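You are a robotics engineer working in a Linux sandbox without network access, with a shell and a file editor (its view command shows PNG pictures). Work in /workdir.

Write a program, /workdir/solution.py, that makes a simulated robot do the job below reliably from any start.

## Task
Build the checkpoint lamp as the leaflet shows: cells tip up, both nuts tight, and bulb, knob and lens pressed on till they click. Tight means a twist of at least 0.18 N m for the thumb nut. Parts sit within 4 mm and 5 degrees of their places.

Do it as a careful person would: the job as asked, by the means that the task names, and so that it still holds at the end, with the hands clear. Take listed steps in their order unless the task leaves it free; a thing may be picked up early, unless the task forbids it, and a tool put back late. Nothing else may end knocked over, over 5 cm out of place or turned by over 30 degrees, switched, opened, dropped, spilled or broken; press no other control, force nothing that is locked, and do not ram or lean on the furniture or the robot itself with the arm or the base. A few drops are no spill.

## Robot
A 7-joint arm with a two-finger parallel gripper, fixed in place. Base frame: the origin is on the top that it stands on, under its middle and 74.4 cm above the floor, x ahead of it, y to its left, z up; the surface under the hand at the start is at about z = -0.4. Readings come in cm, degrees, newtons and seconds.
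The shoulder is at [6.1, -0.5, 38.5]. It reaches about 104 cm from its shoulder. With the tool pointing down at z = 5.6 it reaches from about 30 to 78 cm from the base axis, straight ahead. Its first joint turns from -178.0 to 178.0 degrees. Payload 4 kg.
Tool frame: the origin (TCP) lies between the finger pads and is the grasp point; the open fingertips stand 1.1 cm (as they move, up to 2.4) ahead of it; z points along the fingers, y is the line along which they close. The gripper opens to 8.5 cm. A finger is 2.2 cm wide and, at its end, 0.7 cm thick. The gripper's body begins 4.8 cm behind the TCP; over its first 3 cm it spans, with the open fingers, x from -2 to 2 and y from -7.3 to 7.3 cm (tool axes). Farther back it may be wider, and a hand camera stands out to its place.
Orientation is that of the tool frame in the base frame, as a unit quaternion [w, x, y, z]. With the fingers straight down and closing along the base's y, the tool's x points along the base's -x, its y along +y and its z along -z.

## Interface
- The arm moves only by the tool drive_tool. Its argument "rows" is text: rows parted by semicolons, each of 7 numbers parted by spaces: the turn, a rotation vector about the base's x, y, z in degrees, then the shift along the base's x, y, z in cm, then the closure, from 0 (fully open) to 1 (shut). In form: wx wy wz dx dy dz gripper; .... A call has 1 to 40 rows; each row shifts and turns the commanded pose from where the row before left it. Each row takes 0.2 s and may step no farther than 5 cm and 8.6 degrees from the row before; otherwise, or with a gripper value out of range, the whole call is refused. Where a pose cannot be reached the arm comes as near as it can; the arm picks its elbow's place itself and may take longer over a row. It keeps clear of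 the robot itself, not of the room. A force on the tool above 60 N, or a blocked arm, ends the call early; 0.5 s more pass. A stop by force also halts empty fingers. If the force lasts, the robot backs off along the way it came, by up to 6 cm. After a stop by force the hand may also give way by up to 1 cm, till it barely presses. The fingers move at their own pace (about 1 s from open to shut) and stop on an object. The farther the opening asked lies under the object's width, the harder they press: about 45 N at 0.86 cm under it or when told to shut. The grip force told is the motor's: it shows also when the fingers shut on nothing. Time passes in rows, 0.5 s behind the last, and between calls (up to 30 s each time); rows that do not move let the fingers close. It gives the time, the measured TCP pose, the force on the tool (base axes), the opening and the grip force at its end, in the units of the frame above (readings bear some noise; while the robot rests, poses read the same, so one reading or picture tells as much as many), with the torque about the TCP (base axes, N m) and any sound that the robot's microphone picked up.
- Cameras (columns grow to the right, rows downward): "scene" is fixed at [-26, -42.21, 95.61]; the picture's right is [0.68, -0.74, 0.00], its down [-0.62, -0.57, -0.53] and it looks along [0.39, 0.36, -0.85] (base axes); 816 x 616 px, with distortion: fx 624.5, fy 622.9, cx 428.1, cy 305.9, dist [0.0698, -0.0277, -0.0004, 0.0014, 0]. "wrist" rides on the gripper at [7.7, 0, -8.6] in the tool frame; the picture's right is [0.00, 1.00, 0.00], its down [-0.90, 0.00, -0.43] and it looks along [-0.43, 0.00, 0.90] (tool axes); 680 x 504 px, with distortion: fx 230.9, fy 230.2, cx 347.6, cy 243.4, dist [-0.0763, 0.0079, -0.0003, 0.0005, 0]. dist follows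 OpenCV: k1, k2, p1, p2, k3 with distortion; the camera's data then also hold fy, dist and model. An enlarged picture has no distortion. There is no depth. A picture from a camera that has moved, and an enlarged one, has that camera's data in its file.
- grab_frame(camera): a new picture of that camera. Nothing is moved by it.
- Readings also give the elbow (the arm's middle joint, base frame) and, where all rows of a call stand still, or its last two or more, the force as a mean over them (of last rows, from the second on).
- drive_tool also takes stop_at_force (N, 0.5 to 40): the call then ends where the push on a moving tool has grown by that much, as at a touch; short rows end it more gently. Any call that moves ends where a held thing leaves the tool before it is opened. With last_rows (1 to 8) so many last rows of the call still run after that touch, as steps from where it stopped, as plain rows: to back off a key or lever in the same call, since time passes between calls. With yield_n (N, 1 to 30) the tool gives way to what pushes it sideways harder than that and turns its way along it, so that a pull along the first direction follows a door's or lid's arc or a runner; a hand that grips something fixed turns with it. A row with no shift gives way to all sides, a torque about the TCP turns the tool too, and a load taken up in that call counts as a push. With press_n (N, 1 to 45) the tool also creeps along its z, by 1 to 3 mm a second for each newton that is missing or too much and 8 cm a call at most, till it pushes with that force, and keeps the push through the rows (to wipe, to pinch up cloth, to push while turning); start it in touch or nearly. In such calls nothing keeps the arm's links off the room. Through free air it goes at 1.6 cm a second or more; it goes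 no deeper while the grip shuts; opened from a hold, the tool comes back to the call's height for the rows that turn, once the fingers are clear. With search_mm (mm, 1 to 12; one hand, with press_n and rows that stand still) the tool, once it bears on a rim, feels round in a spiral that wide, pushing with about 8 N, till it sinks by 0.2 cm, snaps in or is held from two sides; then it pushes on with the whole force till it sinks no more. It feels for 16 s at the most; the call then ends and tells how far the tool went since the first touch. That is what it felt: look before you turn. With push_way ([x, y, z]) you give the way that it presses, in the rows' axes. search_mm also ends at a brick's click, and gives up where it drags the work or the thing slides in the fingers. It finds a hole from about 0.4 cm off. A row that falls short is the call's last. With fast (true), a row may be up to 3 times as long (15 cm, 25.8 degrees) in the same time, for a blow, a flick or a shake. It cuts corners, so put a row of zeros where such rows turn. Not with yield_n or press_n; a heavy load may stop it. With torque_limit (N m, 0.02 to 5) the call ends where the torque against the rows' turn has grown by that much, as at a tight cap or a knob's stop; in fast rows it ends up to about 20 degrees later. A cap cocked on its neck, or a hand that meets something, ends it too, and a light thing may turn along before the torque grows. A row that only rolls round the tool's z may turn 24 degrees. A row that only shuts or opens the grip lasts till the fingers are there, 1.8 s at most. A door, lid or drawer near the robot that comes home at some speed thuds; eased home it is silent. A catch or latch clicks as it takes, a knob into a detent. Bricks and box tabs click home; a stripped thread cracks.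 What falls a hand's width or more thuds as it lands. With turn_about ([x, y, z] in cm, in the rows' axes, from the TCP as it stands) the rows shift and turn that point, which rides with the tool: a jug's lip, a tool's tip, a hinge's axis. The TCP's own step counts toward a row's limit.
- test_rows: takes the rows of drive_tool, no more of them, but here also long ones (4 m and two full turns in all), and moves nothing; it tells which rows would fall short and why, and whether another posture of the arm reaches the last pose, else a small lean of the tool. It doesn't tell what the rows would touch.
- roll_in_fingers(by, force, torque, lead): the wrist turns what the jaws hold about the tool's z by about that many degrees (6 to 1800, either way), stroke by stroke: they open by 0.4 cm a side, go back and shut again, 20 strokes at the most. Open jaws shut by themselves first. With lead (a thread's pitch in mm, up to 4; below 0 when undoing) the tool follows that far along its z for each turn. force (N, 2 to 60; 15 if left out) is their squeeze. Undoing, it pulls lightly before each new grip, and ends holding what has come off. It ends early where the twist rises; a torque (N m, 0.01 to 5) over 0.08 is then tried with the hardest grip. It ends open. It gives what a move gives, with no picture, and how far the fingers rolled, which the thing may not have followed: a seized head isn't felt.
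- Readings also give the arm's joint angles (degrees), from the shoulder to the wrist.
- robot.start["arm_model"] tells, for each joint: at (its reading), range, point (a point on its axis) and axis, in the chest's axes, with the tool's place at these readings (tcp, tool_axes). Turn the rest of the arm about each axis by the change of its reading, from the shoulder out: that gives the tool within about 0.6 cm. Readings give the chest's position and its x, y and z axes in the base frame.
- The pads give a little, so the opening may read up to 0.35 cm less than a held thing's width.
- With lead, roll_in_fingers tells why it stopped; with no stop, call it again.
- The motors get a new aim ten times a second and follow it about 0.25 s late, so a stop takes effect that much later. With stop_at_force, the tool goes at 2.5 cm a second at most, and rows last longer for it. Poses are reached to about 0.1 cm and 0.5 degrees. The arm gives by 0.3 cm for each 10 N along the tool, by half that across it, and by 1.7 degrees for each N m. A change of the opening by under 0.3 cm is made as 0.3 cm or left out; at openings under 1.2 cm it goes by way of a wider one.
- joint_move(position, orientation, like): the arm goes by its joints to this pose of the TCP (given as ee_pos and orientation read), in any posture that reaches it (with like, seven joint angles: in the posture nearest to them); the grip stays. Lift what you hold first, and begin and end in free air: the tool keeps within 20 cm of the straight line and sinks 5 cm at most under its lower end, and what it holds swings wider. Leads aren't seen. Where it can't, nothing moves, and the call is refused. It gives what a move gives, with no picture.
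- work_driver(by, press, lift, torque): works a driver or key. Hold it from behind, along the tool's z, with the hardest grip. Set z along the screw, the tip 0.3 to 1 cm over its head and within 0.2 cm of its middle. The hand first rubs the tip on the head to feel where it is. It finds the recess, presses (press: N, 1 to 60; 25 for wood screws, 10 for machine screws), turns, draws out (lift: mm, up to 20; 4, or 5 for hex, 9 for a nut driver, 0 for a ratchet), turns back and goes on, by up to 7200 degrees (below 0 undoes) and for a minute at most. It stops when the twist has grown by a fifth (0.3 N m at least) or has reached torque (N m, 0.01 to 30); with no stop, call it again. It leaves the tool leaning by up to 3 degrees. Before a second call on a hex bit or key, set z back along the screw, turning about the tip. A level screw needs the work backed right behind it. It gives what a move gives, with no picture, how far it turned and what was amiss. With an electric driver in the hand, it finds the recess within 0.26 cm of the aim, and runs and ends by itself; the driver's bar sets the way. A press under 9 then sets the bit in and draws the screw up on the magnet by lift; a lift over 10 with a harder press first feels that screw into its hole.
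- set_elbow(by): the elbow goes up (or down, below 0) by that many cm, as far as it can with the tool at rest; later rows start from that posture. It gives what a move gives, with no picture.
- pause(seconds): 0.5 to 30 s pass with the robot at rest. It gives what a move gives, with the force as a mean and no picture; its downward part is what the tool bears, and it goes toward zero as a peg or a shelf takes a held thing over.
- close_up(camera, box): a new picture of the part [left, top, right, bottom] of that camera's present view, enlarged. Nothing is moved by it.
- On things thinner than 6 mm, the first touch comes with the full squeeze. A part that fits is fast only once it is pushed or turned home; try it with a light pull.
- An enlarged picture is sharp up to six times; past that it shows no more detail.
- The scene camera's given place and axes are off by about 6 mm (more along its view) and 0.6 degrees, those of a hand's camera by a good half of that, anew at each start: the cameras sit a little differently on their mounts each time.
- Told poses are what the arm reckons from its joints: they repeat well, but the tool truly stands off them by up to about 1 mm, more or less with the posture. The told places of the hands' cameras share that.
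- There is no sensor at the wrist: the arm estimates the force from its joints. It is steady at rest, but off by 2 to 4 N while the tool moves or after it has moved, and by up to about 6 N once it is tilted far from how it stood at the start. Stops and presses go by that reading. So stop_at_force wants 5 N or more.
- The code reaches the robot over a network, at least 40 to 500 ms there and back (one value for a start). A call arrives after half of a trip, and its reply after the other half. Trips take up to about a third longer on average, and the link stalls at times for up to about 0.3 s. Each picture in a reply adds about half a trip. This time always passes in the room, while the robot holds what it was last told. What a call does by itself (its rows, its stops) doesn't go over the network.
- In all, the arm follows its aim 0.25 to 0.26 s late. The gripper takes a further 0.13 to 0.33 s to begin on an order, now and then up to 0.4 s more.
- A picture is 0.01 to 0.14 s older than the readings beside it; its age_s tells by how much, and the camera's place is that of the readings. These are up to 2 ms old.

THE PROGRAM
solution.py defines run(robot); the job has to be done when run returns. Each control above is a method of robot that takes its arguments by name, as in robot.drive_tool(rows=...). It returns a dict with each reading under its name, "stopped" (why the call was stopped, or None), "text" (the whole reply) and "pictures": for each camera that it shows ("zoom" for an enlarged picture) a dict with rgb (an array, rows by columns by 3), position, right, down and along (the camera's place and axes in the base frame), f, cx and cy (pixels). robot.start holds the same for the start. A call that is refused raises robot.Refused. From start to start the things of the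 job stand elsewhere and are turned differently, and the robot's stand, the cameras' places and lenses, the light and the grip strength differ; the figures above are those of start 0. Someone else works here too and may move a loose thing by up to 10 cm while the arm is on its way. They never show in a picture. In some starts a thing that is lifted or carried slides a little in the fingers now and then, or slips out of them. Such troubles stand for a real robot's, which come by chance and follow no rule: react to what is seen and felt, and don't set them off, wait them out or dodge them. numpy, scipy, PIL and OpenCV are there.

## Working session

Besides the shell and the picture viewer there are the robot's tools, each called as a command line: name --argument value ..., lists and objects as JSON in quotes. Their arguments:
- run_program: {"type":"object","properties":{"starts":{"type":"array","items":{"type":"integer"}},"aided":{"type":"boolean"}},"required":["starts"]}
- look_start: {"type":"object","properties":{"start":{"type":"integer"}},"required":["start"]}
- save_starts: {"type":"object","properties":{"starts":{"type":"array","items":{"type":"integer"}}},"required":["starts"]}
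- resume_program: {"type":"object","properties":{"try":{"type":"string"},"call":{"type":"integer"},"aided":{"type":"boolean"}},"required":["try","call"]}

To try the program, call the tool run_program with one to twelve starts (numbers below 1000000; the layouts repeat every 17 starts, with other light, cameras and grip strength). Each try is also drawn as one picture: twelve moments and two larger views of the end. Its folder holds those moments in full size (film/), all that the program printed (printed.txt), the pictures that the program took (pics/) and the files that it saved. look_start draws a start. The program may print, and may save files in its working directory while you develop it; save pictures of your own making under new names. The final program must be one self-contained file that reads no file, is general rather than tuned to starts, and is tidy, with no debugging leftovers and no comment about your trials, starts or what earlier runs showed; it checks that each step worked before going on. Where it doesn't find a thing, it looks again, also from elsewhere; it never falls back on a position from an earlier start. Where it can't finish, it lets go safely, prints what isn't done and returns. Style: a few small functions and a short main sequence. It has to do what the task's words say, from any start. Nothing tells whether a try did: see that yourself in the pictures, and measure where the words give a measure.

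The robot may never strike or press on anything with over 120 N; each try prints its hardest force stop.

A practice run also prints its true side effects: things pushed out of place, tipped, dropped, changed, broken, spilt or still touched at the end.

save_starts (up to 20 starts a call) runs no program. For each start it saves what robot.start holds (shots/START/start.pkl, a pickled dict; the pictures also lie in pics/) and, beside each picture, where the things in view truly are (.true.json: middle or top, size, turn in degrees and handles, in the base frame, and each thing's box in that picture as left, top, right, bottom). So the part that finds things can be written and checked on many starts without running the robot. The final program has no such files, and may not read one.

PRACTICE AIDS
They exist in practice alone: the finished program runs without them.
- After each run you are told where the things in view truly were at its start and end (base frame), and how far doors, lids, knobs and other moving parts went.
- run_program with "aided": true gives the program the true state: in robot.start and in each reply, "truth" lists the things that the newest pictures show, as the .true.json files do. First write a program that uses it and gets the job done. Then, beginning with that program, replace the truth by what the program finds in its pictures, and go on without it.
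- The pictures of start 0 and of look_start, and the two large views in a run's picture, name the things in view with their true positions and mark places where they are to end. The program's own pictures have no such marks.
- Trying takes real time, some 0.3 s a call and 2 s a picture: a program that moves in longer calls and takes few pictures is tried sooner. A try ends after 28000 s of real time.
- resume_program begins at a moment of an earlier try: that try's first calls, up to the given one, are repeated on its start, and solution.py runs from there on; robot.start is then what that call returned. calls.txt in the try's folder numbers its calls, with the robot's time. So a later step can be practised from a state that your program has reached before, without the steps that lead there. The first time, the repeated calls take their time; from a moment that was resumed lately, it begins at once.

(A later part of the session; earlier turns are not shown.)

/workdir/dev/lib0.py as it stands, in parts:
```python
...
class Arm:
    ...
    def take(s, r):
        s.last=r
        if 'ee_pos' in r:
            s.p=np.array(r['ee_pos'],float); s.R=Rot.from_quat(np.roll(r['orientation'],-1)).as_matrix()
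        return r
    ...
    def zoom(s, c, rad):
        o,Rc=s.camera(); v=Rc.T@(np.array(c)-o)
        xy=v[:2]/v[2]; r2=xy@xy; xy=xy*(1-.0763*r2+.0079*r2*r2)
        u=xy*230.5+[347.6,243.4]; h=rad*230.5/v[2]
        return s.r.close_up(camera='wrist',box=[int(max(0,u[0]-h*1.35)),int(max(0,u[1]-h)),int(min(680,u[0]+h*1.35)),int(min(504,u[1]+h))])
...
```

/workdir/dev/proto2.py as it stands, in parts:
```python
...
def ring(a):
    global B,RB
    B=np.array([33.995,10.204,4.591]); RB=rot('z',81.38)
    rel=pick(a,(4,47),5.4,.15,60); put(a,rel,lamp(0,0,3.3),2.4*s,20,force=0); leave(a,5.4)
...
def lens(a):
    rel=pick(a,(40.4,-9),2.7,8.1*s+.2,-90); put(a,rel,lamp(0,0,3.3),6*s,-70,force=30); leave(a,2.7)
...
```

View /workdir/m.png

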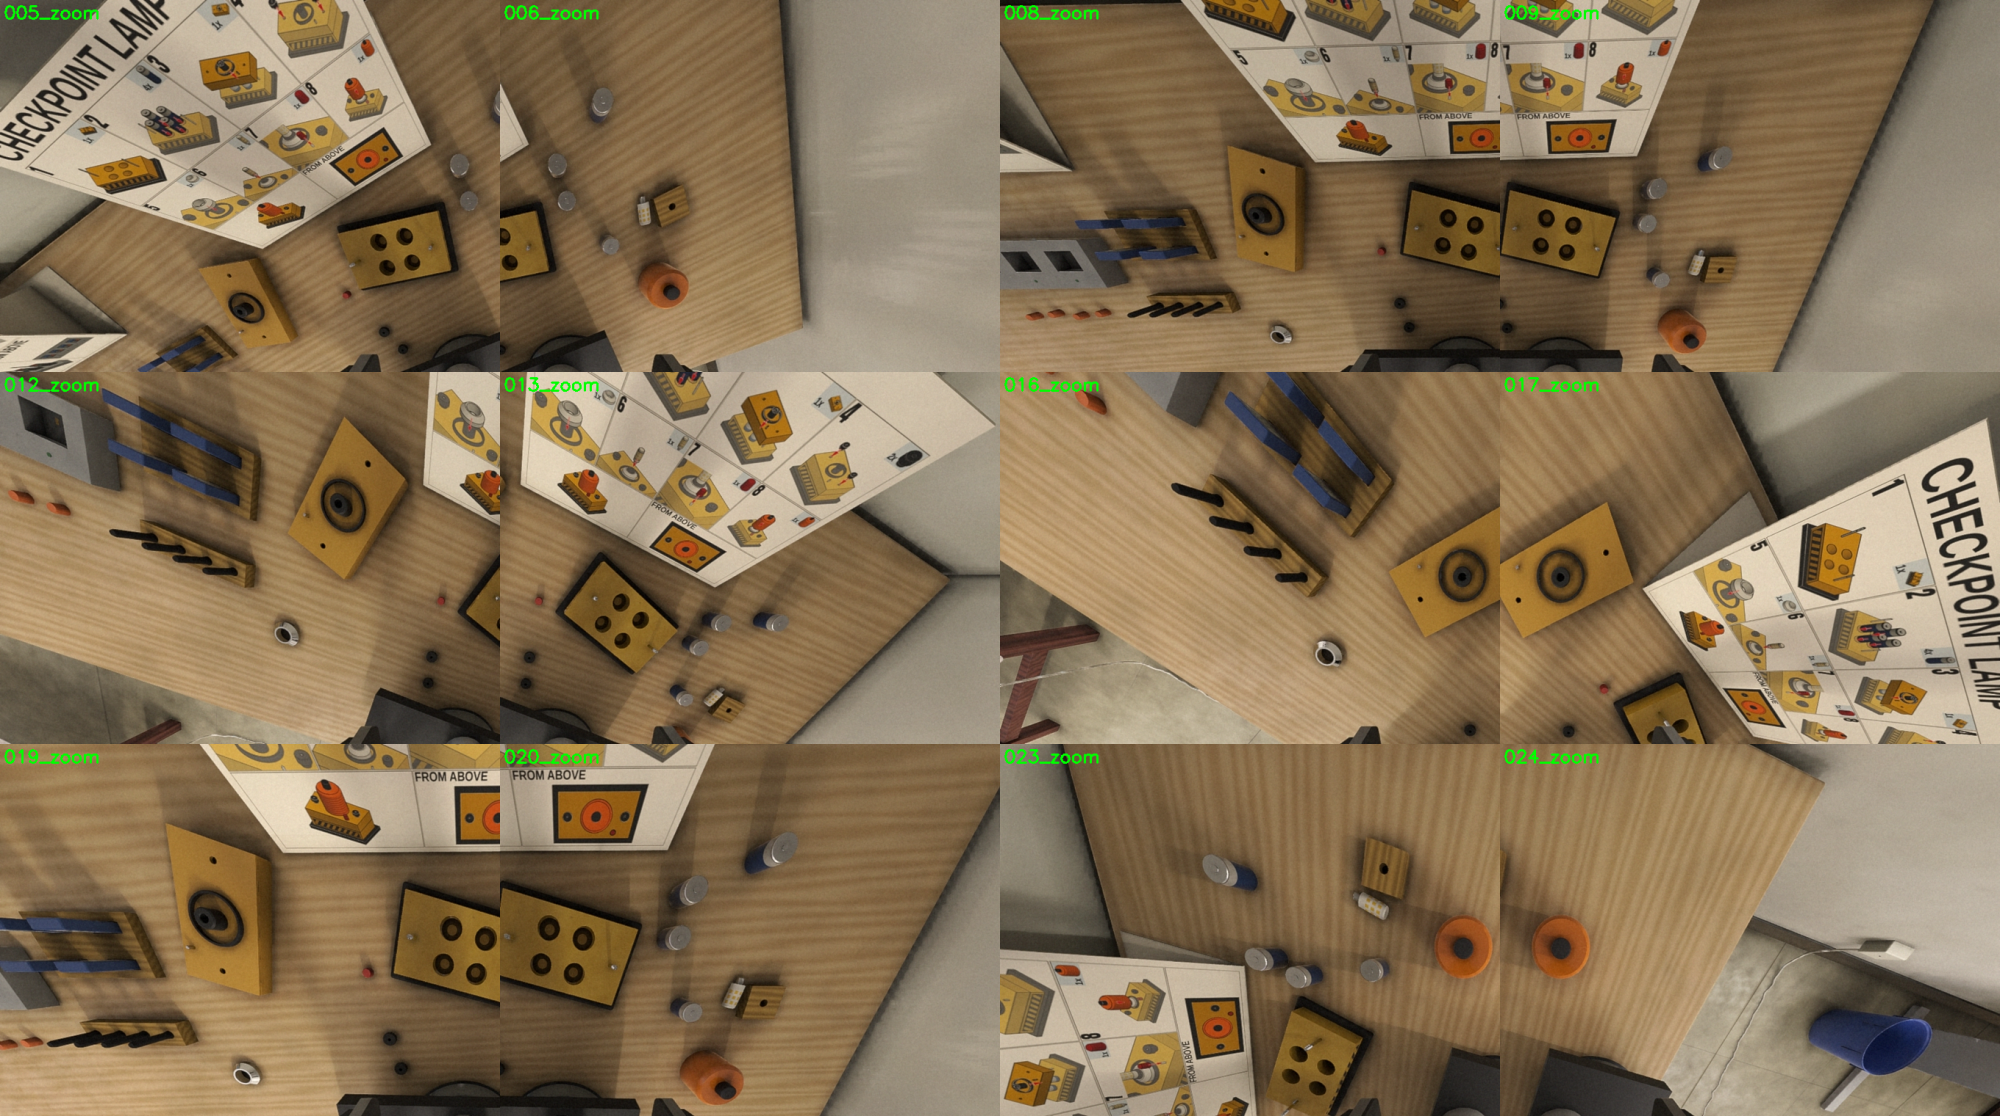

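```bash
cd /workdir
cat data/sv1/005_zoom.json; echo; cat data/sv1/000_wrist.json; echo; cat > dev/col.py <<'E'
import json,glob,cv2,numpy as np,sys
np.set_printoptions(precision=2,suppress=True,linewidth=250)
IDS=[0,1,2,3,4,5,6,7,8,9,10,11,12,13,14,15,16,17,20,25,30,34,40,43]
def truth(i):
    t=json.load(open(f'/workdir/data/sv{i}/truth.json')); out={}
    for x in t['all']+sum(t['views'],[]):
        if not any(np.hypot(*(np.array(y['centre'])-x['centre'])[:2])<1 for y in out.get(x['name'],[])): out.setdefault(x['name'],[]).append(x)
    return out
def views(i):
    o=[]
    for f in sorted(glob.glob(f'/workdir/data/sv{i}/*zoom.json')):
        j=json.load(open(f)); j['rgb']=cv2.imread(f[:-4]+'png')[...,::-1].copy(); o.append(j)
    return o
def samp(vs,P):
    out=[]
    for v in vs:
        q=(P-v['position'])@np.array([v['right'],v['down'],v['along']]).T; u=(q[:,:2]/q[:,2:]*v['f']+[v['cx'],v['cy']]).round().astype(int)
        ok=(q[:,2]>0)&(u>=0).all(1)&(u[:,0]<680)&(u[:,1]<480); out+=list(cv2.blur(v['rgb'],(3,3))[u[ok,1],u[ok,0]])
    return np.array(out,float)
def feat(c):
    l=np.log(c+8); return np.median(np.c_[l[:,0]-l[:,1],l[:,1]-l[:,2],l.max(1)],0)
if __name__=='__main__':
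  A=np.linspace(0,6.28,12,endpoint=False); ring=lambda r,h:np.c_[r*np.cos(A),r*np.sin(A),A*0+h]
  print('table | base cover lens knob nut cell ring bulb (rel. table)')
  for i in IDS:
    T=truth(i); vs=views(i); z=T['lamp base'][0]['foot_top_z'][0]
    at=lambda n,r,h:np.vstack([ring(r,h)+[*x['centre'][:2],z] for x in T[n]])
    t=feat(samp(vs,np.vstack([at('reflector ring',5.5,0),at('lamp cell',5,0),at('thumb nut',4,0)])))
    print('%2d'%i,t,*[' '.join('%4d'%v for v in 100*(feat(samp(vs,at(*a)))-t))+'|' for a in [('lamp base',1,4.7),('lamp cover',5,3.2),('amber lens',2.8,7.6),('switch knob',.1,1.2),('thumb nut',.6,1.3),('lamp cell',.8,5.4),('reflector ring',2.2,1.2),('plug-in bulb',.3,1.1)]])
E
python3 dev/col.py
```

```text
{"position": [38.31, -15.07, 53.66], "right": [-0.4223, -0.9065, -0.0031], "down": [-0.818, 0.3795, 0.4321], "along": [-0.3904, 0.185, -0.9018], "f": 338.4, "cx": 626.9, "cy": 438.1, "age_s": 0.127}
{"position": [45.81, -9.82, 43.01], "right": [-0.0005, 1.0, 0.0013], "down": [0.903, -0.0001, 0.4298], "along": [0.4298, 0.0015, -0.903], "f": 230.9, "cx": 347.6, "cy": 243.4, "fy": 230.2, "dist": [-0.0763, 0.0079, -0.0003, 0.0005, 0], "model": "radial", "age_s": 0.131}
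table | base cover lens knob nut cell ring bulb (rel. table)
 0 [0.12 0.41 4.95]   16  125   -8|    9   65   -5|   71   22   16|   86  -52  -29|   -8  -32 -118|   -8  -30  -10|   -7  -25   -5|    0  -12   -1|
 1 [0.22 0.35 4.8 ]    5   47   10|    8   43   24|   37   31   25|   62  -16   12|  -14  -21 -133|  -14  -25   -8|   -5   -7   17|   -9  -10   33|
 2 [0.2  0.15 4.76]    9   74   33|    9  128   22|   51   50   36|  105  -41   14|  -16  -18 -132|  -14  -16    5|  -12  -12   27|  -12    0   49|
 3 [0.02 0.31 4.62]    7   61   45|   17   51   38|   47   25    8|   64   -2   14|   -3  -21  -77|   -6  -20   14|   -3  -16   43|    0    0   24|
 4 [0.16 0.13 4.93]   21   77   28|    9   85    4|   57   39    4|   68  -22  -19|  -12  -14  -93|  -11  -13    4|   -5   -1   13|   -7    3   21|
 5 [0.21 0.09 4.85]    9  102   24|    9   78   20|   55   60   20|   52   17  -37|  -13   -7 -141|  -14   -7    3|   -9    0    6|   -9   12   17|
 6 [-0.01  0.45  4.48]   13  107   45|   22   42   28|   67   55    9|   90   19    0|   -3  -38  -83|   -4  -37   10|   -1  -32   43|    1  -18   24|
 7 [0.04 0.47 4.74]   11   69   12|   12   82   20|   62   58   33|   84  -36  -19|   -7  -40 -141|   -6  -40   12|   -4  -30   10|    3  -22   20|
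 8 [0.07 0.4  4.73]   21   53   43|   11   90   31|   61   35   32|   62  -37  -19|   -6  -35 -103|   -7  -32   19|   -6  -30   15|   -5  -29    6|
 9 [0.17 0.13 4.78]    7  103   27|    7   81   23|   44   33    7|   68  -24    0|  -11  -12 -114|  -12   -9   -8|  -10   -4   15|   -8    7    1|
10 [0.25 0.22 4.72]    0   72   38|   10   76   54|   48   96   28|   91  -39   28|  -15  -19  -78|  -15  -18   27|  -14  -16   39|  -12   -1   55|
11 [0.13 0.42 4.89]   23   44    9|   27   68   17|   47   62    4|   81   12  -26|   -5  -36 -115|   -3  -33   -3|   -2  -31   26|    5  -19   28|
12 [0.12 0.49 4.91]   14   22   17|   12   20   15|   38   33    3|   56  -28  -49|   -9  -44 -115|  -10  -44   11|   -6  -33   -8|   -5  -26   16|
13 [0.12 0.23 4.87]    3  134   18|   10   70    7|   49  130    3|   56   12  -24|  -10  -21  -91|  -11  -17  -14|   -8   -9    0|   -8    9   25|
14 [0.11 0.42 4.8 ]   20   94   41|   16   90   12|   65   21   22|   85  -45  -36|  -10  -30 -103|  -13  -26    0|   -6  -23   21|   -1   -5    4|
15 [0.2  0.15 5.  ]    2   85   13|   11   71   -7|   51   62   13|   95    9  -23|  -11  -14 -104|  -13  -10  -26|   -4    0  -13|   -9   14   13|
16 [0.17 0.1  5.  ]   13  116    3|   10   72   -1|   48   24    6|   74  -10  -36|  -14   -7 -112|  -14   -7  -17|   -9   -4    4|   -2   14   14|
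17 [0.19 0.58 4.74]   21   17   24|   14   86    2|   69   44   30|   51  -12  -39|   -5  -38 -109|   -7  -50    1|    0  -38  -14|   -3  -44  -24|
20 [0.07 0.3  4.79]   13  117   46|   21   73   50|   45   68    0|   71   28    4|   -9  -27  -91|  -10  -26   16|   -6  -18   32|   -3  -16   39|
25 [0.19 0.27 4.9 ]    7  101    7|   21   81   23|   45   54   15|   45  -19  -36|  -11  -24 -113|  -12  -25   10|  -10  -23   11|  -12  -19   21|
30 [0.04 0.39 5.08]   14   66    3|   16   91   10|   58   51  -18|   84  -40   -9|   -4  -34  -92|   -4  -32    0|   -2  -26    8|    3  -10   -5|
34 [0.22 0.24 4.89]   14   75   18|    6  111   23|   53  147   25|  100  -57    2|  -18  -24 -133|  -16  -22    3|   -7  -11    8|  -12  -12   14|
40 [0.07 0.38 4.7 ]   20  119   37|   18  149   47|   76   43   14|   93    0  -12|   -3  -35  -87|   -4  -36    9|    0  -21   17|    0  -17   37|
43 [0.18 0.24 4.86]    6   68   15|   13   57   12|   40   51    4|   52  -18  -36|  -15  -24 -130|  -16  -20  -14|  -12  -17    8|  -11   -6   17|
```

```bash
cd /workdir && cat > dev/crops.py <<'E'
import sys; sys.path.insert(0,'/workdir/dev')
from col import *
rows=[]
for n,h in [('reflector ring',1),('plug-in bulb',1),('switch knob',1),('thumb nut',1),('lamp cell',3)]:
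  for half in (IDS[:12],IDS[12:]):
    r=[]
    for i in half:
        T=truth(i); c=np.array(T[n][0]['centre']); best=None
        for v in views(i):
            q=(c-v['position'])@np.array([v['right'],v['down'],v['along']]).T; u=q[:2]/q[2]*v['f']+[v['cx'],v['cy']]
            if 30<u[0]<650 and 30<u[1]<480 and (best is None or q[2]<best[0]): best=(q[2],u,v)
        if best is None: r.append(np.zeros((130,130,3),np.uint8)); continue
        k=int(9*best[2]['f']/best[0]); im=cv2.resize(cv2.getRectSubPix(best[2]['rgb'],(k,k),tuple(best[1])),(130,130),interpolation=cv2.INTER_CUBIC)
        cv2.putText(im,str(i),(2,12),0,.4,(0,255,0)); r.append(im)
    rows.append(np.hstack(r))
cv2.imwrite('/workdir/m.png',np.vstack(rows)[...,::-1])
E
python3 dev/crops.py
```

```text
(no output)
```

View /workdir/m.png

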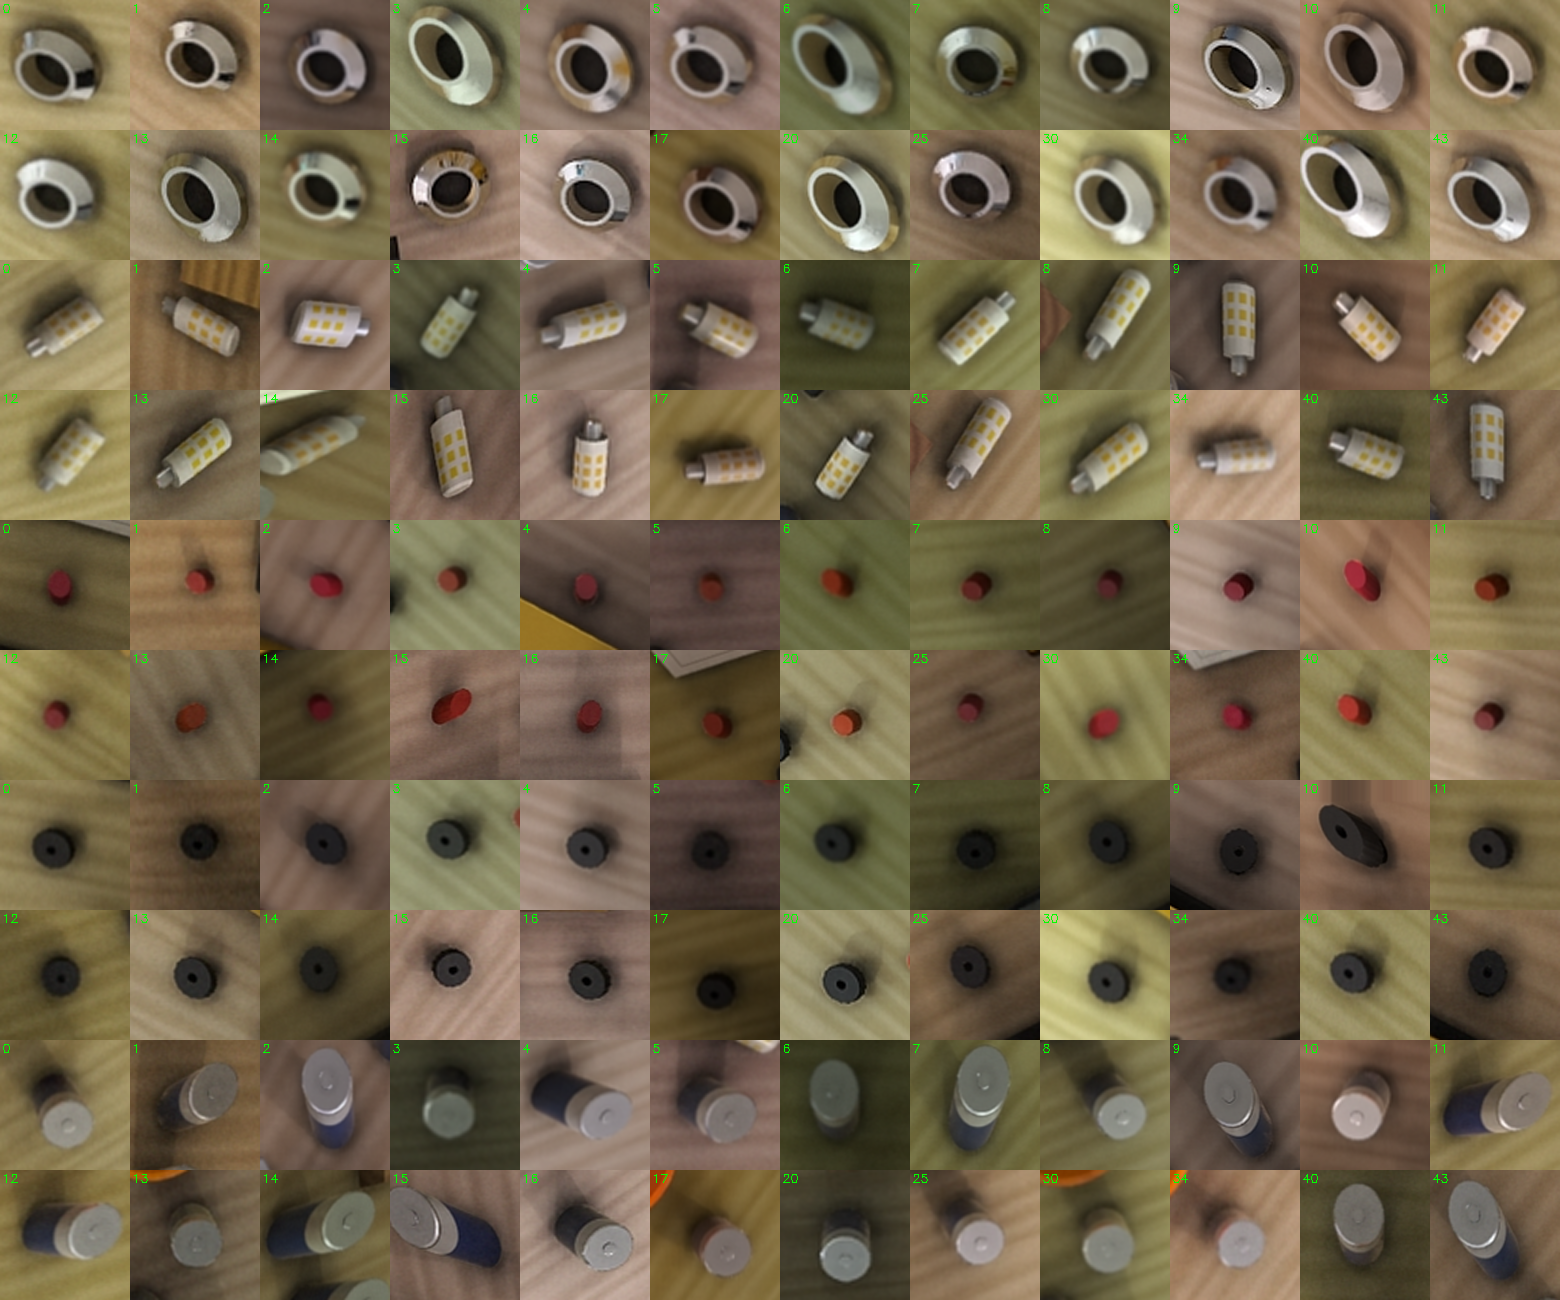

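```bash
cd /workdir
ls data/p11c runs/010_start11/film 2>/dev/null | head -60; python3 - <<'E'
import cv2,json,numpy as np,pickle
ims=[]
for i in (0,1,2,3,5,8):
    f=f'/workdir/data/sv{i}/000_scene'; j=json.load(open(f+'.json')); im=cv2.imread(f+'.png'); w=json.load(open(f'/workdir/data/sv{i}/000_wrist.json'))
    q=(np.array(w['position'])-j['position'])@np.array([j['right'],j['down'],j['along']]).T; u=q[:2]/q[2]*j['f']+[j['cx'],j['cy']]
    ims.append(cv2.resize(cv2.getRectSubPix(im,(220,220),tuple(u)),(550,550),interpolation=cv2.INTER_CUBIC)); print(i,j['position'],w['position'],q[2]/j['f'])
cv2.imwrite('/workdir/m.png',np.vstack([np.hstack(ims[:3]),np.hstack(ims[3:])]))
E
```

```text
data/p11c:
201_zoom.json
201_zoom.png
204_zoom.json
204_zoom.png
205_scene.json
205_scene.png
208_zoom.json
208_zoom.png
216_zoom.json
216_zoom.png
222_zoom.json
222_zoom.png
225_zoom.json
225_zoom.png
228_zoom.json
228_zoom.png
237_zoom.json
237_zoom.png
243_zoom.json
243_zoom.png
246_zoom.json
246_zoom.png
249_zoom.json
249_zoom.png
251_wrist.json
251_wrist.png

runs/010_start11/film:
00_179s.png
01_190s.png
02_265s.png
03_326s.png
04_388s.png
05_409s.png
06_548s.png
07_617s.png
08_649s.png
09_682s.png
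10_760s.png
11_761s.png
0 [-0.65, 58.01, 98.59] [44.33, 1.34, 37.32] 0.136815990234971
1 [1.23, -43.58, 95.07] [45.81, -9.82, 43.01] 0.11466385733157199
2 [-49.19, 0.59, 117.61] [41.2, -23.79, 44.06] 0.13371940771513355
3 [-10.93, 113.2, 74.78] [35.68, 16.99, 38.02] 0.1306622750737463
5 [-37.69, 75.3, 158.96] [46.29, 7.05, 40.2] 0.18661680712166173
8 [-77.77, 145.58, 129.19] [46.73, 0.12, 35.41] 0.24990697210682494
```

View /workdir/m.png

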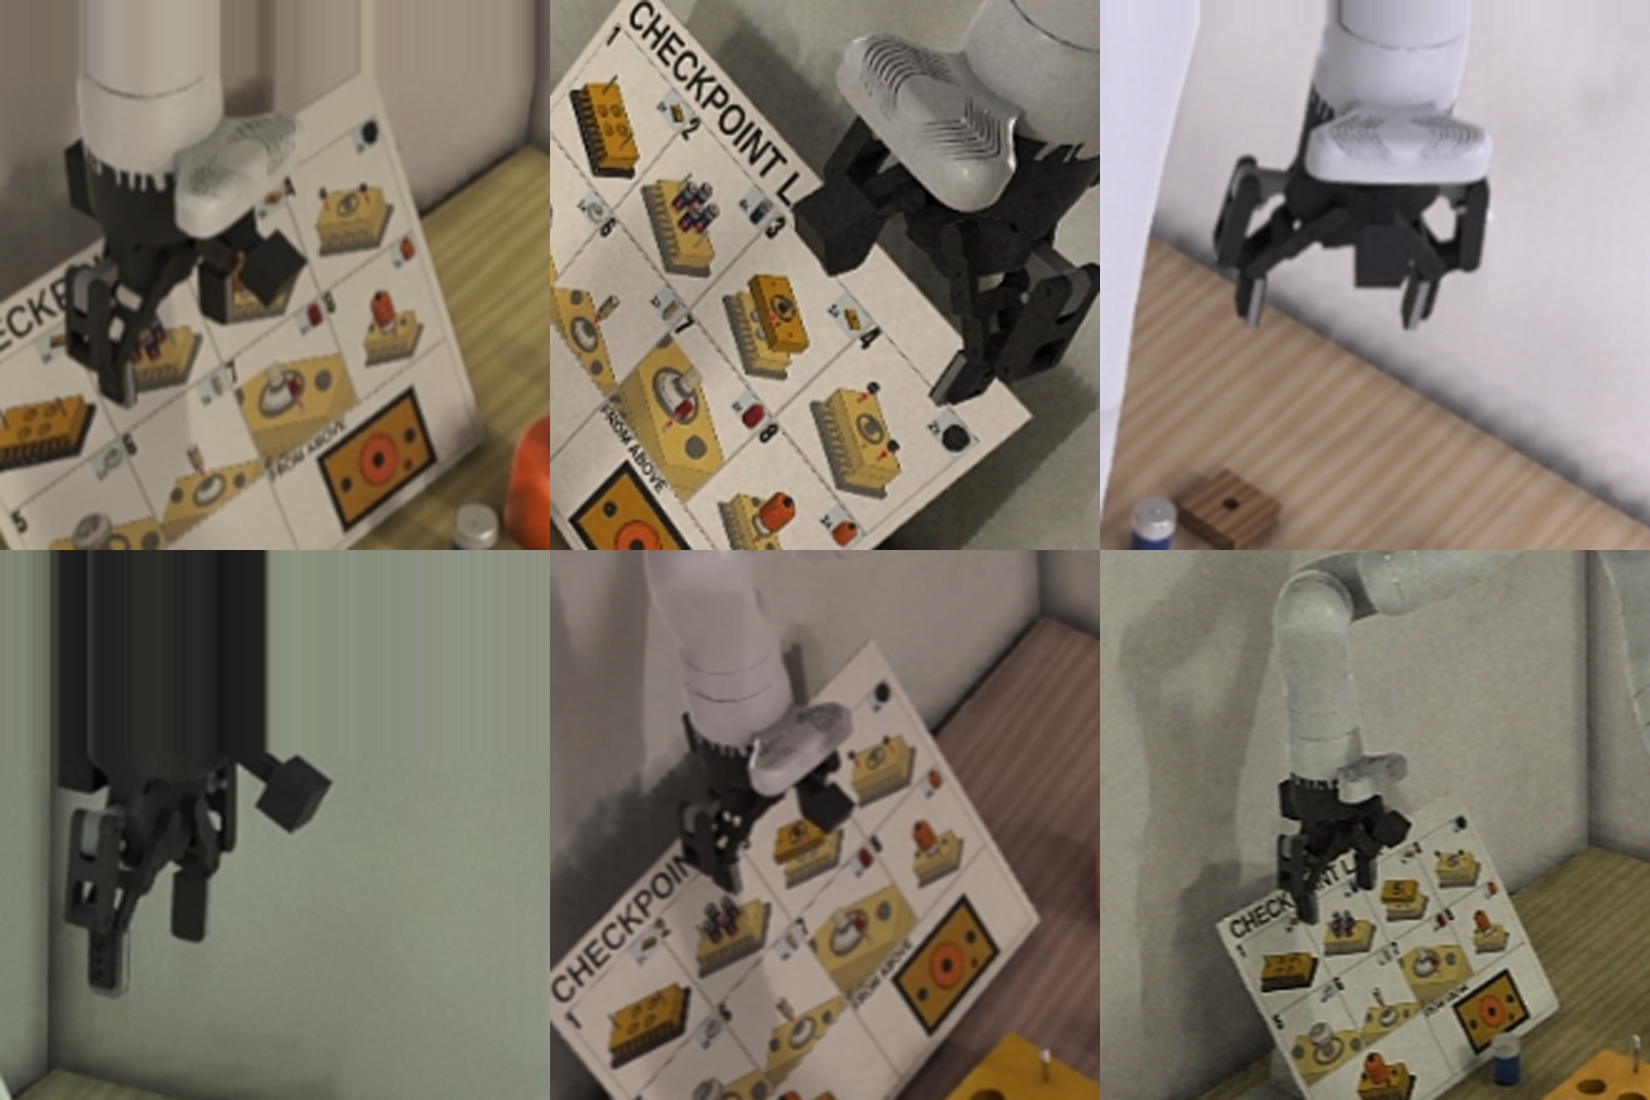

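```bash
cd /workdir && mkdir -p src && cat > src/a.py <<'E'
"""Builds the checkpoint lamp: cells, cover, thumb nuts, reflector ring, bulb, knob and lens.

Parts are found by matching drawings of them to the wrist camera's pictures and measured by
their edges. Lengths are in cm and angles in degrees; a pose is a 4 x 4 matrix in the base frame.
"""
from collections import namedtuple
from dataclasses import dataclass, replace
from itertools import product

import cv2
import numpy as np
from scipy import ndimage
from scipy.spatial.transform import Rotation


class Failed(Exception):
    """A step could not be done."""


# ---------------------------------------------------------------- poses

def shift(x=0, y=0, z=0):
    pose = np.eye(4)
    pose[:3, 3] = x, y, z
    return pose


def turn(x=0, y=0, z=0):
    pose = np.eye(4)
    pose[:3, :3] = cv2.Rodrigues(np.radians([x, y, z]))[0]
    return pose


def moved(pose, points):
    return points @ pose[:3, :3].T + pose[:3, 3]


def difference(start, end):
    """The turn and the shift, in base axes, that lead from one pose to another."""
    rotation = Rotation.from_matrix(end[:3, :3] @ start[:3, :3].T)
    return np.r_[rotation.as_rotvec(degrees=True), end[:3, 3] - start[:3, 3]]


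inverse, length = np.linalg.inv, np.linalg.norm


# ---------------------------------------------------------------- the kit

# Colours as they differ from the table's: log brightness, log red/green, log green/blue.
YELLOW, OCHRE, ORANGE, RED = (.1, .13, .7), (-.7, .13, .4), (-.2, .55, .5), (-.5, .7, -.1)
WHITE, GREY, BLACK, BLUE = (.3, -.06, -.12), (.1, -.1, -.25), (-1, -.1, -.25), (-.8, -.15, -.6)
HOLE = (-1.5, -.1, -.25)

Piece = namedtuple('Piece', 'colour points')


def lathe(colour, *profile, at=(0, 0)):
    """A convex turned piece, from pairs of radius and height."""
    circle = np.exp(2j * np.pi * np.arange(48) / 48)
    rims = [np.c_[at[0] + r * circle.real, at[1] + r * circle.imag, [h] * 48] for r, h in profile]
    return Piece(colour, np.vstack(rims))


def slab(colour, x, y, *heights):
    return Piece(colour, np.array(list(product((-x, x), (-y, y), heights))))


@dataclass(eq=False)
class Kind:
    """A part at its nominal size, upright, with the origin in the middle of its foot."""
    name: str
    pieces: list
    grip_height: float
    grip_width: float
    grip_depth: float
    entry: float = 0


BASE_TOP, COVER_TOP, STUD_TOP, SOCKET_TOP = 4.9, 8.23, 10, 10.66
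BORES = list(product((-2.8, 2.8), (-2.7, 2.7)))
STUDS = [(-8, 0), (8, 0)]
PIN = (5.5, -4.25)

BASE = Kind('base', [slab(BLACK, 12, 7.5, 0, 1.2), slab(OCHRE, 10.5, 6, 1.2, BASE_TOP),
                     slab(YELLOW, 10.5, 6, BASE_TOP),
                     *[lathe(OCHRE, (1.72, BASE_TOP), at=at) for at in BORES],
                     *[lathe(GREY, (.32, STUD_TOP), at=at) for at in STUDS]], 4.2, 5.1, .8)
COVER = Kind('cover', [slab(OCHRE, 10.5, 6, 0, 3.33), slab(YELLOW, 10.5, 6, 3.33),
                       *[lathe(HOLE, (.43, 3.33), at=at) for at in STUDS],
                       lathe(BLACK, (3.91, 3.33), (3.91, 3.96)), lathe(OCHRE, (3.45, 3.96)),
                       lathe(GREY, (.26, 4.43), at=PIN), lathe(BLACK, (1.49, 3.33), (1.49, 5.76)),
                       lathe(HOLE, (.62, 5.76))], 4.7, 2.98, 1.05, entry=5.1)
CELL = Kind('cell', [lathe(BLUE, (1.67, 0), (1.67, 4.1)), lathe(GREY, (1.67, 4.1), (1.67, 5.6)),
                     lathe(GREY, (1.6, 5.7))], 4.8, 3.3, 1.2, entry=3.1)
NUT = Kind('thumb nut', [lathe(BLACK, (.8, 0), (.8, .55)), lathe(BLACK, (1.33, .55), (1.33, 1.5), (1.23, 1.6)),
                         lathe(HOLE, (.33, 1.6))], 1.05, 2.66, .7, entry=1.77)
RING = Kind('reflector ring', [lathe(WHITE, (2.8, .9), (1.9, 1.8)), lathe(WHITE, (1.9, 1.8)),
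                               lathe(BLACK, (1.58, 1.8))], .55, 5.6, .4, entry=2.43)
BULB = Kind('bulb', [lathe(GREY, (.57, 0), (.57, 1.2)), lathe(WHITE, (1.1, 1.2), (1.1, 5.12), (.82, 5.4))],
            3.9, 2.2, .8, entry=1.2)
KNOB = Kind('knob', [lathe(RED, (.84, 0), (.8, 1.55), (.65, 1.7))], 1.1, 1.65, .6, entry=1.1)
LENS = Kind('lens', [lathe(ORANGE, (4.35, 0), (4.27, 7.44), (3.75, 8.08)), lathe(BLACK, (1.38, 8.08), (1.38, 10))],
            9.1, 2.8, .8, entry=6.7)


@dataclass(eq=False)
class Part:
    kind: Kind
    pose: np.ndarray
    scale: float
    score: float = 0

    def pieces(self):
        return [Piece(colour, moved(self.pose, points * self.scale)) for colour, points in self.kind.pieces]

    def points(self):
        return np.vstack([piece.points for piece in self.pieces()])

    def middle(self):
        points = self.points()
        return (points.min(0) + points.max(0)) / 2

    def at(self, x, y, z):
        return self.pose @ shift(*np.multiply((x, y, z), self.scale))


def resting(kind, scale, level, tipped, yaw):
    """The part resting at a level, tipped by 0, 90 or 180 degrees, with its middle over the origin."""
    part = Part(kind, turn(z=yaw) @ turn(y=tipped), scale)
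    lowest = part.points()[:, 2].min() if tipped else 0
    return replace(part, pose=shift(*-part.middle()[:2], level - lowest) @ part.pose)


# ---------------------------------------------------------------- pictures

COLOUR_WEIGHTS = np.array([1, 3, 1.7], np.float32)
TO_COLOUR = np.array([[1 / 3, 1, 0], [1 / 3, -1, 1], [1 / 3, 0, -1]], np.float32) * COLOUR_WEIGHTS


class View:
    """An enlarged wrist picture. All views share one mount: the camera's pose against its told one."""

    def __init__(self, picture, mount):
        axes = np.array([picture['right'], picture['down'], picture['along']]).T
        self.told = shift(*picture['position']) @ turn(*Rotation.from_matrix(axes).as_rotvec(degrees=True))
        self.mount, self.f, self.centre = mount, picture['f'], (picture['cx'], picture['cy'])
        self.image = cv2.GaussianBlur(np.log(np.float32(picture['rgb']) + 12) @ TO_COLOUR, (0, 0), 1)
        self.clear = np.pad(np.ones(np.subtract(self.image.shape[:2], 4), np.uint8), 2)

    def camera(self):
        return self.told @ self.mount

    def project(self, points):
        local = moved(inverse(self.camera()), points)
        return local[:, :2] / np.maximum(local[:, 2:], 1) * self.f + self.centre

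    def hide(self, points):
        fill(self.clear, self.project(points), 0)


def fill(canvas, pixels, value):
    hull = cv2.convexHull(np.float32(pixels))
    cv2.fillConvexPoly(canvas, np.int32(np.round(hull * 16)), value, shift=4)


def draw(pieces, project, shape):
    """For each pixel the number of the piece that is seen there from above, or -1."""
    canvas = np.full(shape, -1, np.int16)
    for k in np.argsort([piece.points[:, 2].max().round(3) for piece in pieces], kind='stable'):
        fill(canvas, project(pieces[k].points), int(k))
    return canvas


def sample(image, pixels):
    mode = cv2.INTER_CUBIC if image.ndim == 3 else cv2.INTER_NEAREST
    return cv2.remap(image, np.float32(pixels), None, mode)


def likeness(image, pieces, drawing, window):
    """For each place of a drawing in an image, how well the two agree within the window; 1 at best."""
    def correlate(picture, kernel):
        return cv2.matchTemplate(picture, kernel, cv2.TM_CCORR)

    colours = np.float32([piece.colour for piece in pieces] + [(0, 0, 0)])[drawing] * COLOUR_WEIGHTS
    colours = (colours - colours[window].mean(0)) * window[..., None]
    window = np.float32(window)
    spread = correlate((image ** 2).sum(2), window)
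    spread -= sum(correlate(channel, window) ** 2 for channel in cv2.split(image)) / window.sum()
    expected = (colours ** 2).sum() + 1e-6
    return correlate(image, colours) / np.sqrt(expected * (np.abs(spread) + expected / 10))


def surround(drawing):
    """The drawn pixels and a margin round them."""
    drawn = drawing >= 0
    return cv2.distanceTransform(np.uint8(~drawn), cv2.DIST_L2, 3) < .25 * np.sqrt(drawn.sum())


def resemblance(view, part):
    pieces, pixels = part.pieces(), view.project(part.points())
    step = np.ptp(pixels, axis=0).max() / 40
    corner = (pixels.min(0) + pixels.max(0)) / 2 - 30 * step
    grid = corner + step * np.mgrid[:61, :61].T
    drawing = draw(pieces, lambda points: (view.project(points) - corner) / step, (61, 61))
    window = surround(drawing) & (sample(view.clear, grid) > 0)
    return likeness(sample(view.image, grid), pieces, drawing, window).item() if window.any() else 0


class Chart:
    """A square grid over the table."""

    def __init__(self, centre, radius, step):
        self.corner, self.step = np.subtract(centre[:2], radius), step
        self.shape = (int(2 * radius / step) + 1,) * 2

    def project(self, points):
        return (points[..., :2] - self.corner) / self.step

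    def places(self):
        return self.corner + self.step * np.indices(self.shape).T

    def mosaic(self, views, level):
        """The views laid onto one level, and how well each place is seen."""
        total, weights = np.zeros((*self.shape, 3), np.float32), np.full(self.shape, 1e-9, np.float32)
        points = np.c_[self.places().reshape(-1, 2), np.full(weights.size, level)]
        for view in views:
            weight = sight(view, points.reshape(*self.shape, 3))
            total += weight[..., None] * sample(view.image, view.project(points).reshape(*self.shape, 2))
            weights += weight
        return total / weights[..., None], weights


def sight(view, points):
    """How well a view shows a grid of points: best from near, from above and away from its borders."""
    rays = view.camera()[:3, 3] - points
    distance = length(rays, axis=2)
    border = cv2.distanceTransform(view.clear, cv2.DIST_L2, 3)
    border = sample(border, view.project(points.reshape(-1, 3)).reshape(*distance.shape, 2))
    return np.float32(np.minimum(border / 30, 1) ** 2 * (rays[..., 2] / distance) ** 4 * (50 / distance) ** 2)


# ---------------------------------------------------------------- measuring by edges

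Edges = namedtuple('Edges', 'view points normals pixels weights')
X, Y, Z, ROLL, PITCH, YAW, SIZE = range(7)
MOUNT = list(range(7, 13))
LEEWAY = np.array([2, 2, 2, 20, 20, 20, .05, .4, .4, .4, .4, .4, .4])


def outline(view, points):
    """Evenly spaced points on the contour of a convex piece, and their outward normals in the picture."""
    pixels = view.project(points)
    hull = cv2.convexHull(np.float32(pixels), returnPoints=False)[:, 0]
    hull = np.r_[hull, hull[0]]
    sides = np.diff(pixels[hull], axis=0)
    way = np.r_[0, np.cumsum(length(sides, axis=1) + 1e-9)]
    count = int(np.clip(way[-1] / 5, 12, 120))
    marks = (np.arange(count) + .5) * way[-1] / count
    side = np.searchsorted(way, marks) - 1
    normals = sides[side][:, ::-1] * (1, -1) / np.diff(way)[side, None]
    return np.array([np.interp(marks, way, column) for column in points[hull].T]).T, normals


def find_edges(view, part, others, reach):
    """The picture's edges that lie within reach of the part's visible contours."""
    pieces = [piece for thing in (part, *others) for piece in thing.pieces()]
    contours = [outline(view, piece.points) for piece in part.pieces()]
    owner = np.concatenate([[k] * len(contour[0]) for k, contour in enumerate(contours)])
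    points, normals = map(np.vstack, zip(*contours))
    per_cm = view.f / length(view.camera()[:3, 3] - part.middle())
    span = max(2.5, reach * per_cm)
    offsets = np.arange(-span - 2, span + 2.1, .5)
    pixels = view.project(points)
    lines = pixels[:, None] + normals[:, None] * offsets[:, None]
    on_top = sample(draw(pieces, view.project, view.clear.shape), (pixels - 1.5 * normals)[None])[0]
    visible = (on_top == owner) & sample(view.clear, lines).all(1)
    profiles = sample(view.image, lines)
    contrast = length(profiles[:, 2:] - profiles[:, :-2], axis=2)
    peak = np.argmax((contrast * np.exp(-.7 * (offsets[1:-1] / span) ** 2))[:, 2:-2], axis=1) + 2
    before, top, after = (contrast[np.arange(len(peak)), peak + k] for k in (-2, 0, 2))
    offset = offsets[peak + 1] + np.clip((after - before) / np.maximum(4 * top - 2 * (before + after), 1e-6), -1, 1)
    found = pixels + normals * offset[:, None]
    own = moved(inverse(part.pose), points) / part.scale
    return Edges(view, own[visible], normals[visible] / span, found[visible], np.clip(top[visible] / .05, 0, 1) ** 2)


def misses(edges, part):
    """How far each edge lies from its contour, as a share of the reach."""
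    return np.concatenate([((e.view.project(moved(part.pose, e.points * part.scale)) - e.pixels) * e.normals).sum(1)
                           for e in edges])


def fit(views, part, free, others=(), reaches=(.5, .3, .15, .1)):
    """The part adjusted in the free ways till it meets the edges; its score is the share that it meets."""
    mount, middle = views[0].mount.copy(), shift(*part.middle())

    def adjusted(values):
        change = np.zeros(len(LEEWAY))
        change[free] = values * LEEWAY[free]
        views[0].mount[:] = mount @ shift(*change[7:10]) @ turn(*change[10:])
        pose = shift(*change[:3]) @ middle @ turn(*change[3:6]) @ inverse(middle) @ part.pose
        return Part(part.kind, pose, part.scale + change[SIZE])

    values, unit = np.zeros(len(free)), np.eye(len(free))
    for reach in reaches:
        edges = [find_edges(view, adjusted(values), others, reach) for view in views]
        strength = np.concatenate([e.weights for e in edges])
        miss = misses(edges, adjusted(values))
        slopes = np.array([misses(edges, adjusted(values + 1e-4 * step)) - miss for step in unit]) / 1e-4
        step = np.zeros(len(free))
        for spread in (1, .5, .25, .25, .25):
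            weighted = slopes * strength / (spread ** 2 + (miss + step @ slopes) ** 2)
            step = -np.linalg.solve(weighted @ slopes.T + unit, weighted @ miss + values)
        values += step
    result = adjusted(values)
    met = strength * np.exp(-(misses(edges, result) / .5) ** 2)
    return replace(result, score=met.sum() / (len(met) + 3))


# ---------------------------------------------------------------- finding

def seeds(views, shapes, centre, radius):
    """Rough poses at which a mosaic of the views looks like one of these shapes seen from above."""
    size = length(np.ptp(shapes[0].points()[:, :2], axis=0))
    chart = Chart(centre, radius + size, np.clip(size / 40, .2, .5))
    stencil = Chart((0, 0), round(.7 * size / chart.step) * chart.step, chart.step)
    heights = [piece.points[:, 2].mean() for piece in shapes[0].pieces()]
    drawing = draw(shapes[0].pieces(), stencil.project, stencil.shape)
    image, seen = chart.mosaic(views, np.median(np.take(heights, drawing[drawing >= 0])))
    scores = []
    for shape in shapes:
        drawing = draw(shape.pieces(), stencil.project, stencil.shape)
        scores.append(likeness(image, shape.pieces(), drawing, surround(drawing)))
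    best, which = np.max(scores, axis=0), np.argmax(scores, axis=0)
    peaks = np.argwhere((best == ndimage.maximum_filter(best, stencil.shape[0] // 2)) & (best > .2))
    found = []
    for row, column in sorted(peaks, key=lambda peak: -best[tuple(peak)])[:25]:
        shape = shapes[which[row, column]]
        place = chart.corner - stencil.corner + chart.step * np.array([column, row])
        found.append(replace(shape, pose=shift(*place) @ shape.pose, score=best[row, column]))
    return found


def measure(views, part):
    """The part fitted to the views that show it best, scored by its edges and its colours."""
    quality = np.array([sight(view, part.middle()[None, None]).item() for view in views])
    best = [views[k] for k in np.argsort(-quality)[:3] if quality[k] >= .1 * quality.max()]
    part = fit(best, part, [X, Y, YAW])
    part.like = np.mean([resemblance(view, part) for view in best]); part.edge = part.score; part.n = len(best); part.q = quality.max()
    part.score *= part.like
    return part
E
cat > dev/off.py <<'E'
import sys,time; sys.path[:0]=['/workdir/dev','/workdir/src','/workdir']
from col import truth,views as raw,IDS
from a import *
np.set_printoptions(precision=2,suppress=True,linewidth=250)
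CAM=shift(7.63,0,-8.66); CAM[:3,:3]=np.array([[0,1,0],[-.9022,0,-.4313],[-.4313,0,.9022]]).T
def load(i):
    m=np.eye(4); vs=[View(p,m) for p in raw(i)]
    for v,p in zip(vs,raw(i)):
        v.rgb=p['rgb']
        for s in (-1,1): v.hide(moved(v.told@inverse(CAM),slab(0,1.5,1.3,-4,1.5).points+[0,5.2*s,0]))
    return vs
def overlay(v,parts,size=260,pad=1.5):
    im=v.rgb[...,::-1].copy(); px=v.project(parts[0].points()); c=(px.min(0)+px.max(0))/2; k=np.ptp(px,axis=0).max()*pad; z=size/k
    im=cv2.warpAffine(im,np.array([[z,0,size/2-z*c[0]],[0,z,size/2-z*c[1]]]),(size,size),flags=cv2.INTER_CUBIC)
    for part in parts:
      for p in part.pieces(): cv2.polylines(im,[np.int32(cv2.convexHull(np.float32((v.project(p.points)-c)*z+size/2))*16)],True,(0,255,0),1,cv2.LINE_AA,4)
    return im
NAMES={BASE:'lamp base',COVER:'lamp cover',CELL:'lamp cell',NUT:'thumb nut',RING:'reflector ring',BULB:'plug-in bulb',KNOB:'switch knob',LENS:'amber lens'}
E
cat > dev/t1.py <<'E'
from off import *
for i in map(int,sys.argv[1:]):
    t=time.time(); T=truth(i); vs=load(i); s=.965; z=-.5; line=f'{i}: '
    for kind,tipped,yaws in [(BASE,0,range(0,180,10)),(COVER,0,range(0,180,10)),(CELL,0,[0]),(NUT,0,[0]),(RING,0,[0]),(BULB,90,range(0,360,20)),(KNOB,0,[0]),(LENS,0,[0])]:
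        sd=seeds(vs,[resting(kind,s,z,tipped,y) for y in yaws],(30,0) if kind is BASE else base.middle(),60)
        ms=[measure(vs,p) for p in sd]; o=np.argsort([-p.score for p in ms])
        ok=lambda p:min(np.hypot(*(p.middle()-x['centre'])[:2]) for x in T[NAMES[kind]])<1
        good=[k for k in o if ok(ms[k])]; bad=[k for k in o if not ok(ms[k])][:1]
        f=lambda k:f'#{k} {sd[k].score:.2f} e{ms[k].edge:.2f} l{ms[k].like:.2f}={ms[k].score:.2f}'
        print(i,kind.name,len(good),'/',len(T[NAMES[kind]]),[f(k) for k in good[-1:]],'BAD',[(f(k),ms[k].middle()[:2].round()) for k in bad])
        if kind is BASE:
            b=ms[o[0]]; use=[v for v in vs if sight(v,b.middle()[None,None]).item()>.02]
            base=fit(use,b,[X,Y,Z,YAW,SIZE]+MOUNT,reaches=(.8,.5,.3,.15,.1)); s=base.scale; z=base.pose[2,3]
            print('  s %.3f/%.3f z %.2f/%.2f'%(s,T['lamp base'][0]['size'][0]/24,z,T['lamp base'][0]['foot_top_z'][0]),difference(np.eye(4),vs[0].mount),round(base.score,2))
            s=T['lamp base'][0]['size'][0]/24
    print('  time',round(time.time()-t))
E
cd dev && python3 t1.py 1 11
```

```text
1 base 1 / 1 ['#0 0.61 e0.39 l0.60=0.24'] BAD [('#1 0.43 e0.32 l0.48=0.16', array([39., 37.]))]
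  s 0.937/0.929 z -1.07/-0.30 [ 0.08  0.12 -0.09 -0.58  0.09 -0.02] 0.74
1 cover 1 / 1 ['#0 0.67 e0.67 l0.71=0.48'] BAD [('#1 0.46 e0.27 l0.39=0.10', array([36.,  1.]))]
1 cell 4 / 4 ['#1 0.74 e0.65 l0.59=0.38'] BAD [('#5 0.59 e0.61 l0.38=0.23', array([39., 38.]))]
1 thumb nut 2 / 2 ['#1 0.76 e0.89 l0.76=0.68'] BAD [('#2 0.63 e0.46 l0.54=0.25', array([12., 45.]))]
1 reflector ring 1 / 1 ['#2 0.65 e0.64 l0.64=0.41'] BAD [('#6 0.62 e0.43 l0.66=0.28', array([33., -1.]))]
1 bulb 1 / 1 ['#0 0.68 e0.81 l0.70=0.56'] BAD [('#6 0.50 e0.55 l0.46=0.25', array([10.,  4.]))]
1 knob 1 / 1 ['#0 0.74 e0.82 l0.77=0.63'] BAD [('#14 0.30 e0.53 l0.38=0.20', array([52., -2.]))]
1 lens 1 / 1 ['#0 0.77 e0.83 l0.78=0.65'] BAD [('#2 0.33 e0.24 l0.26=0.06', array([49., 17.]))]
  time 11
11 base 1 / 1 ['#0 0.68 e0.54 l0.74=0.40'] BAD [('#1 0.58 e0.38 l0.61=0.23', array([30., 49.]))]
  s 0.966/0.971 z 0.17/-0.20 [ 0.28  0.06 -0.13  0.18  0.14  0.03] 0.76
11 cover 1 / 1 ['#0 0.72 e0.74 l0.71=0.53'] BAD [('#1 0.49 e0.27 l0.44=0.12', array([34., 10.]))]
11 cell 4 / 4 ['#4 0.61 e0.73 l0.57=0.42'] BAD [('#0 0.75 e0.56 l0.65=0.36', array([40., -9.]))]
11 thumb nut 2 / 2 ['#1 0.71 e0.81 l0.73=0.59'] BAD [('#2 0.68 e0.48 l0.62=0.30', array([ 12., -18.]))]
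11 reflector ring 1 / 1 ['#4 0.58 e0.60 l0.54=0.33'] BAD [('#3 0.59 e0.36 l0.66=0.24', array([31.,  8.]))]
11 bulb 1 / 1 ['#0 0.60 e0.78 l0.63=0.49'] BAD [('#4 0.49 e0.55 l0.45=0.25', array([10., -3.]))]
11 knob 1 / 1 ['#0 0.74 e0.65 l0.76=0.50'] BAD [('#14 0.33 e0.47 l0.34=0.16', array([63.,  1.]))]
11 lens 1 / 1 ['#0 0.81 e0.76 l0.81=0.62'] BAD [('#6 0.24 e0.32 l0.22=0.07', array([31., 44.]))]
  time 11
```

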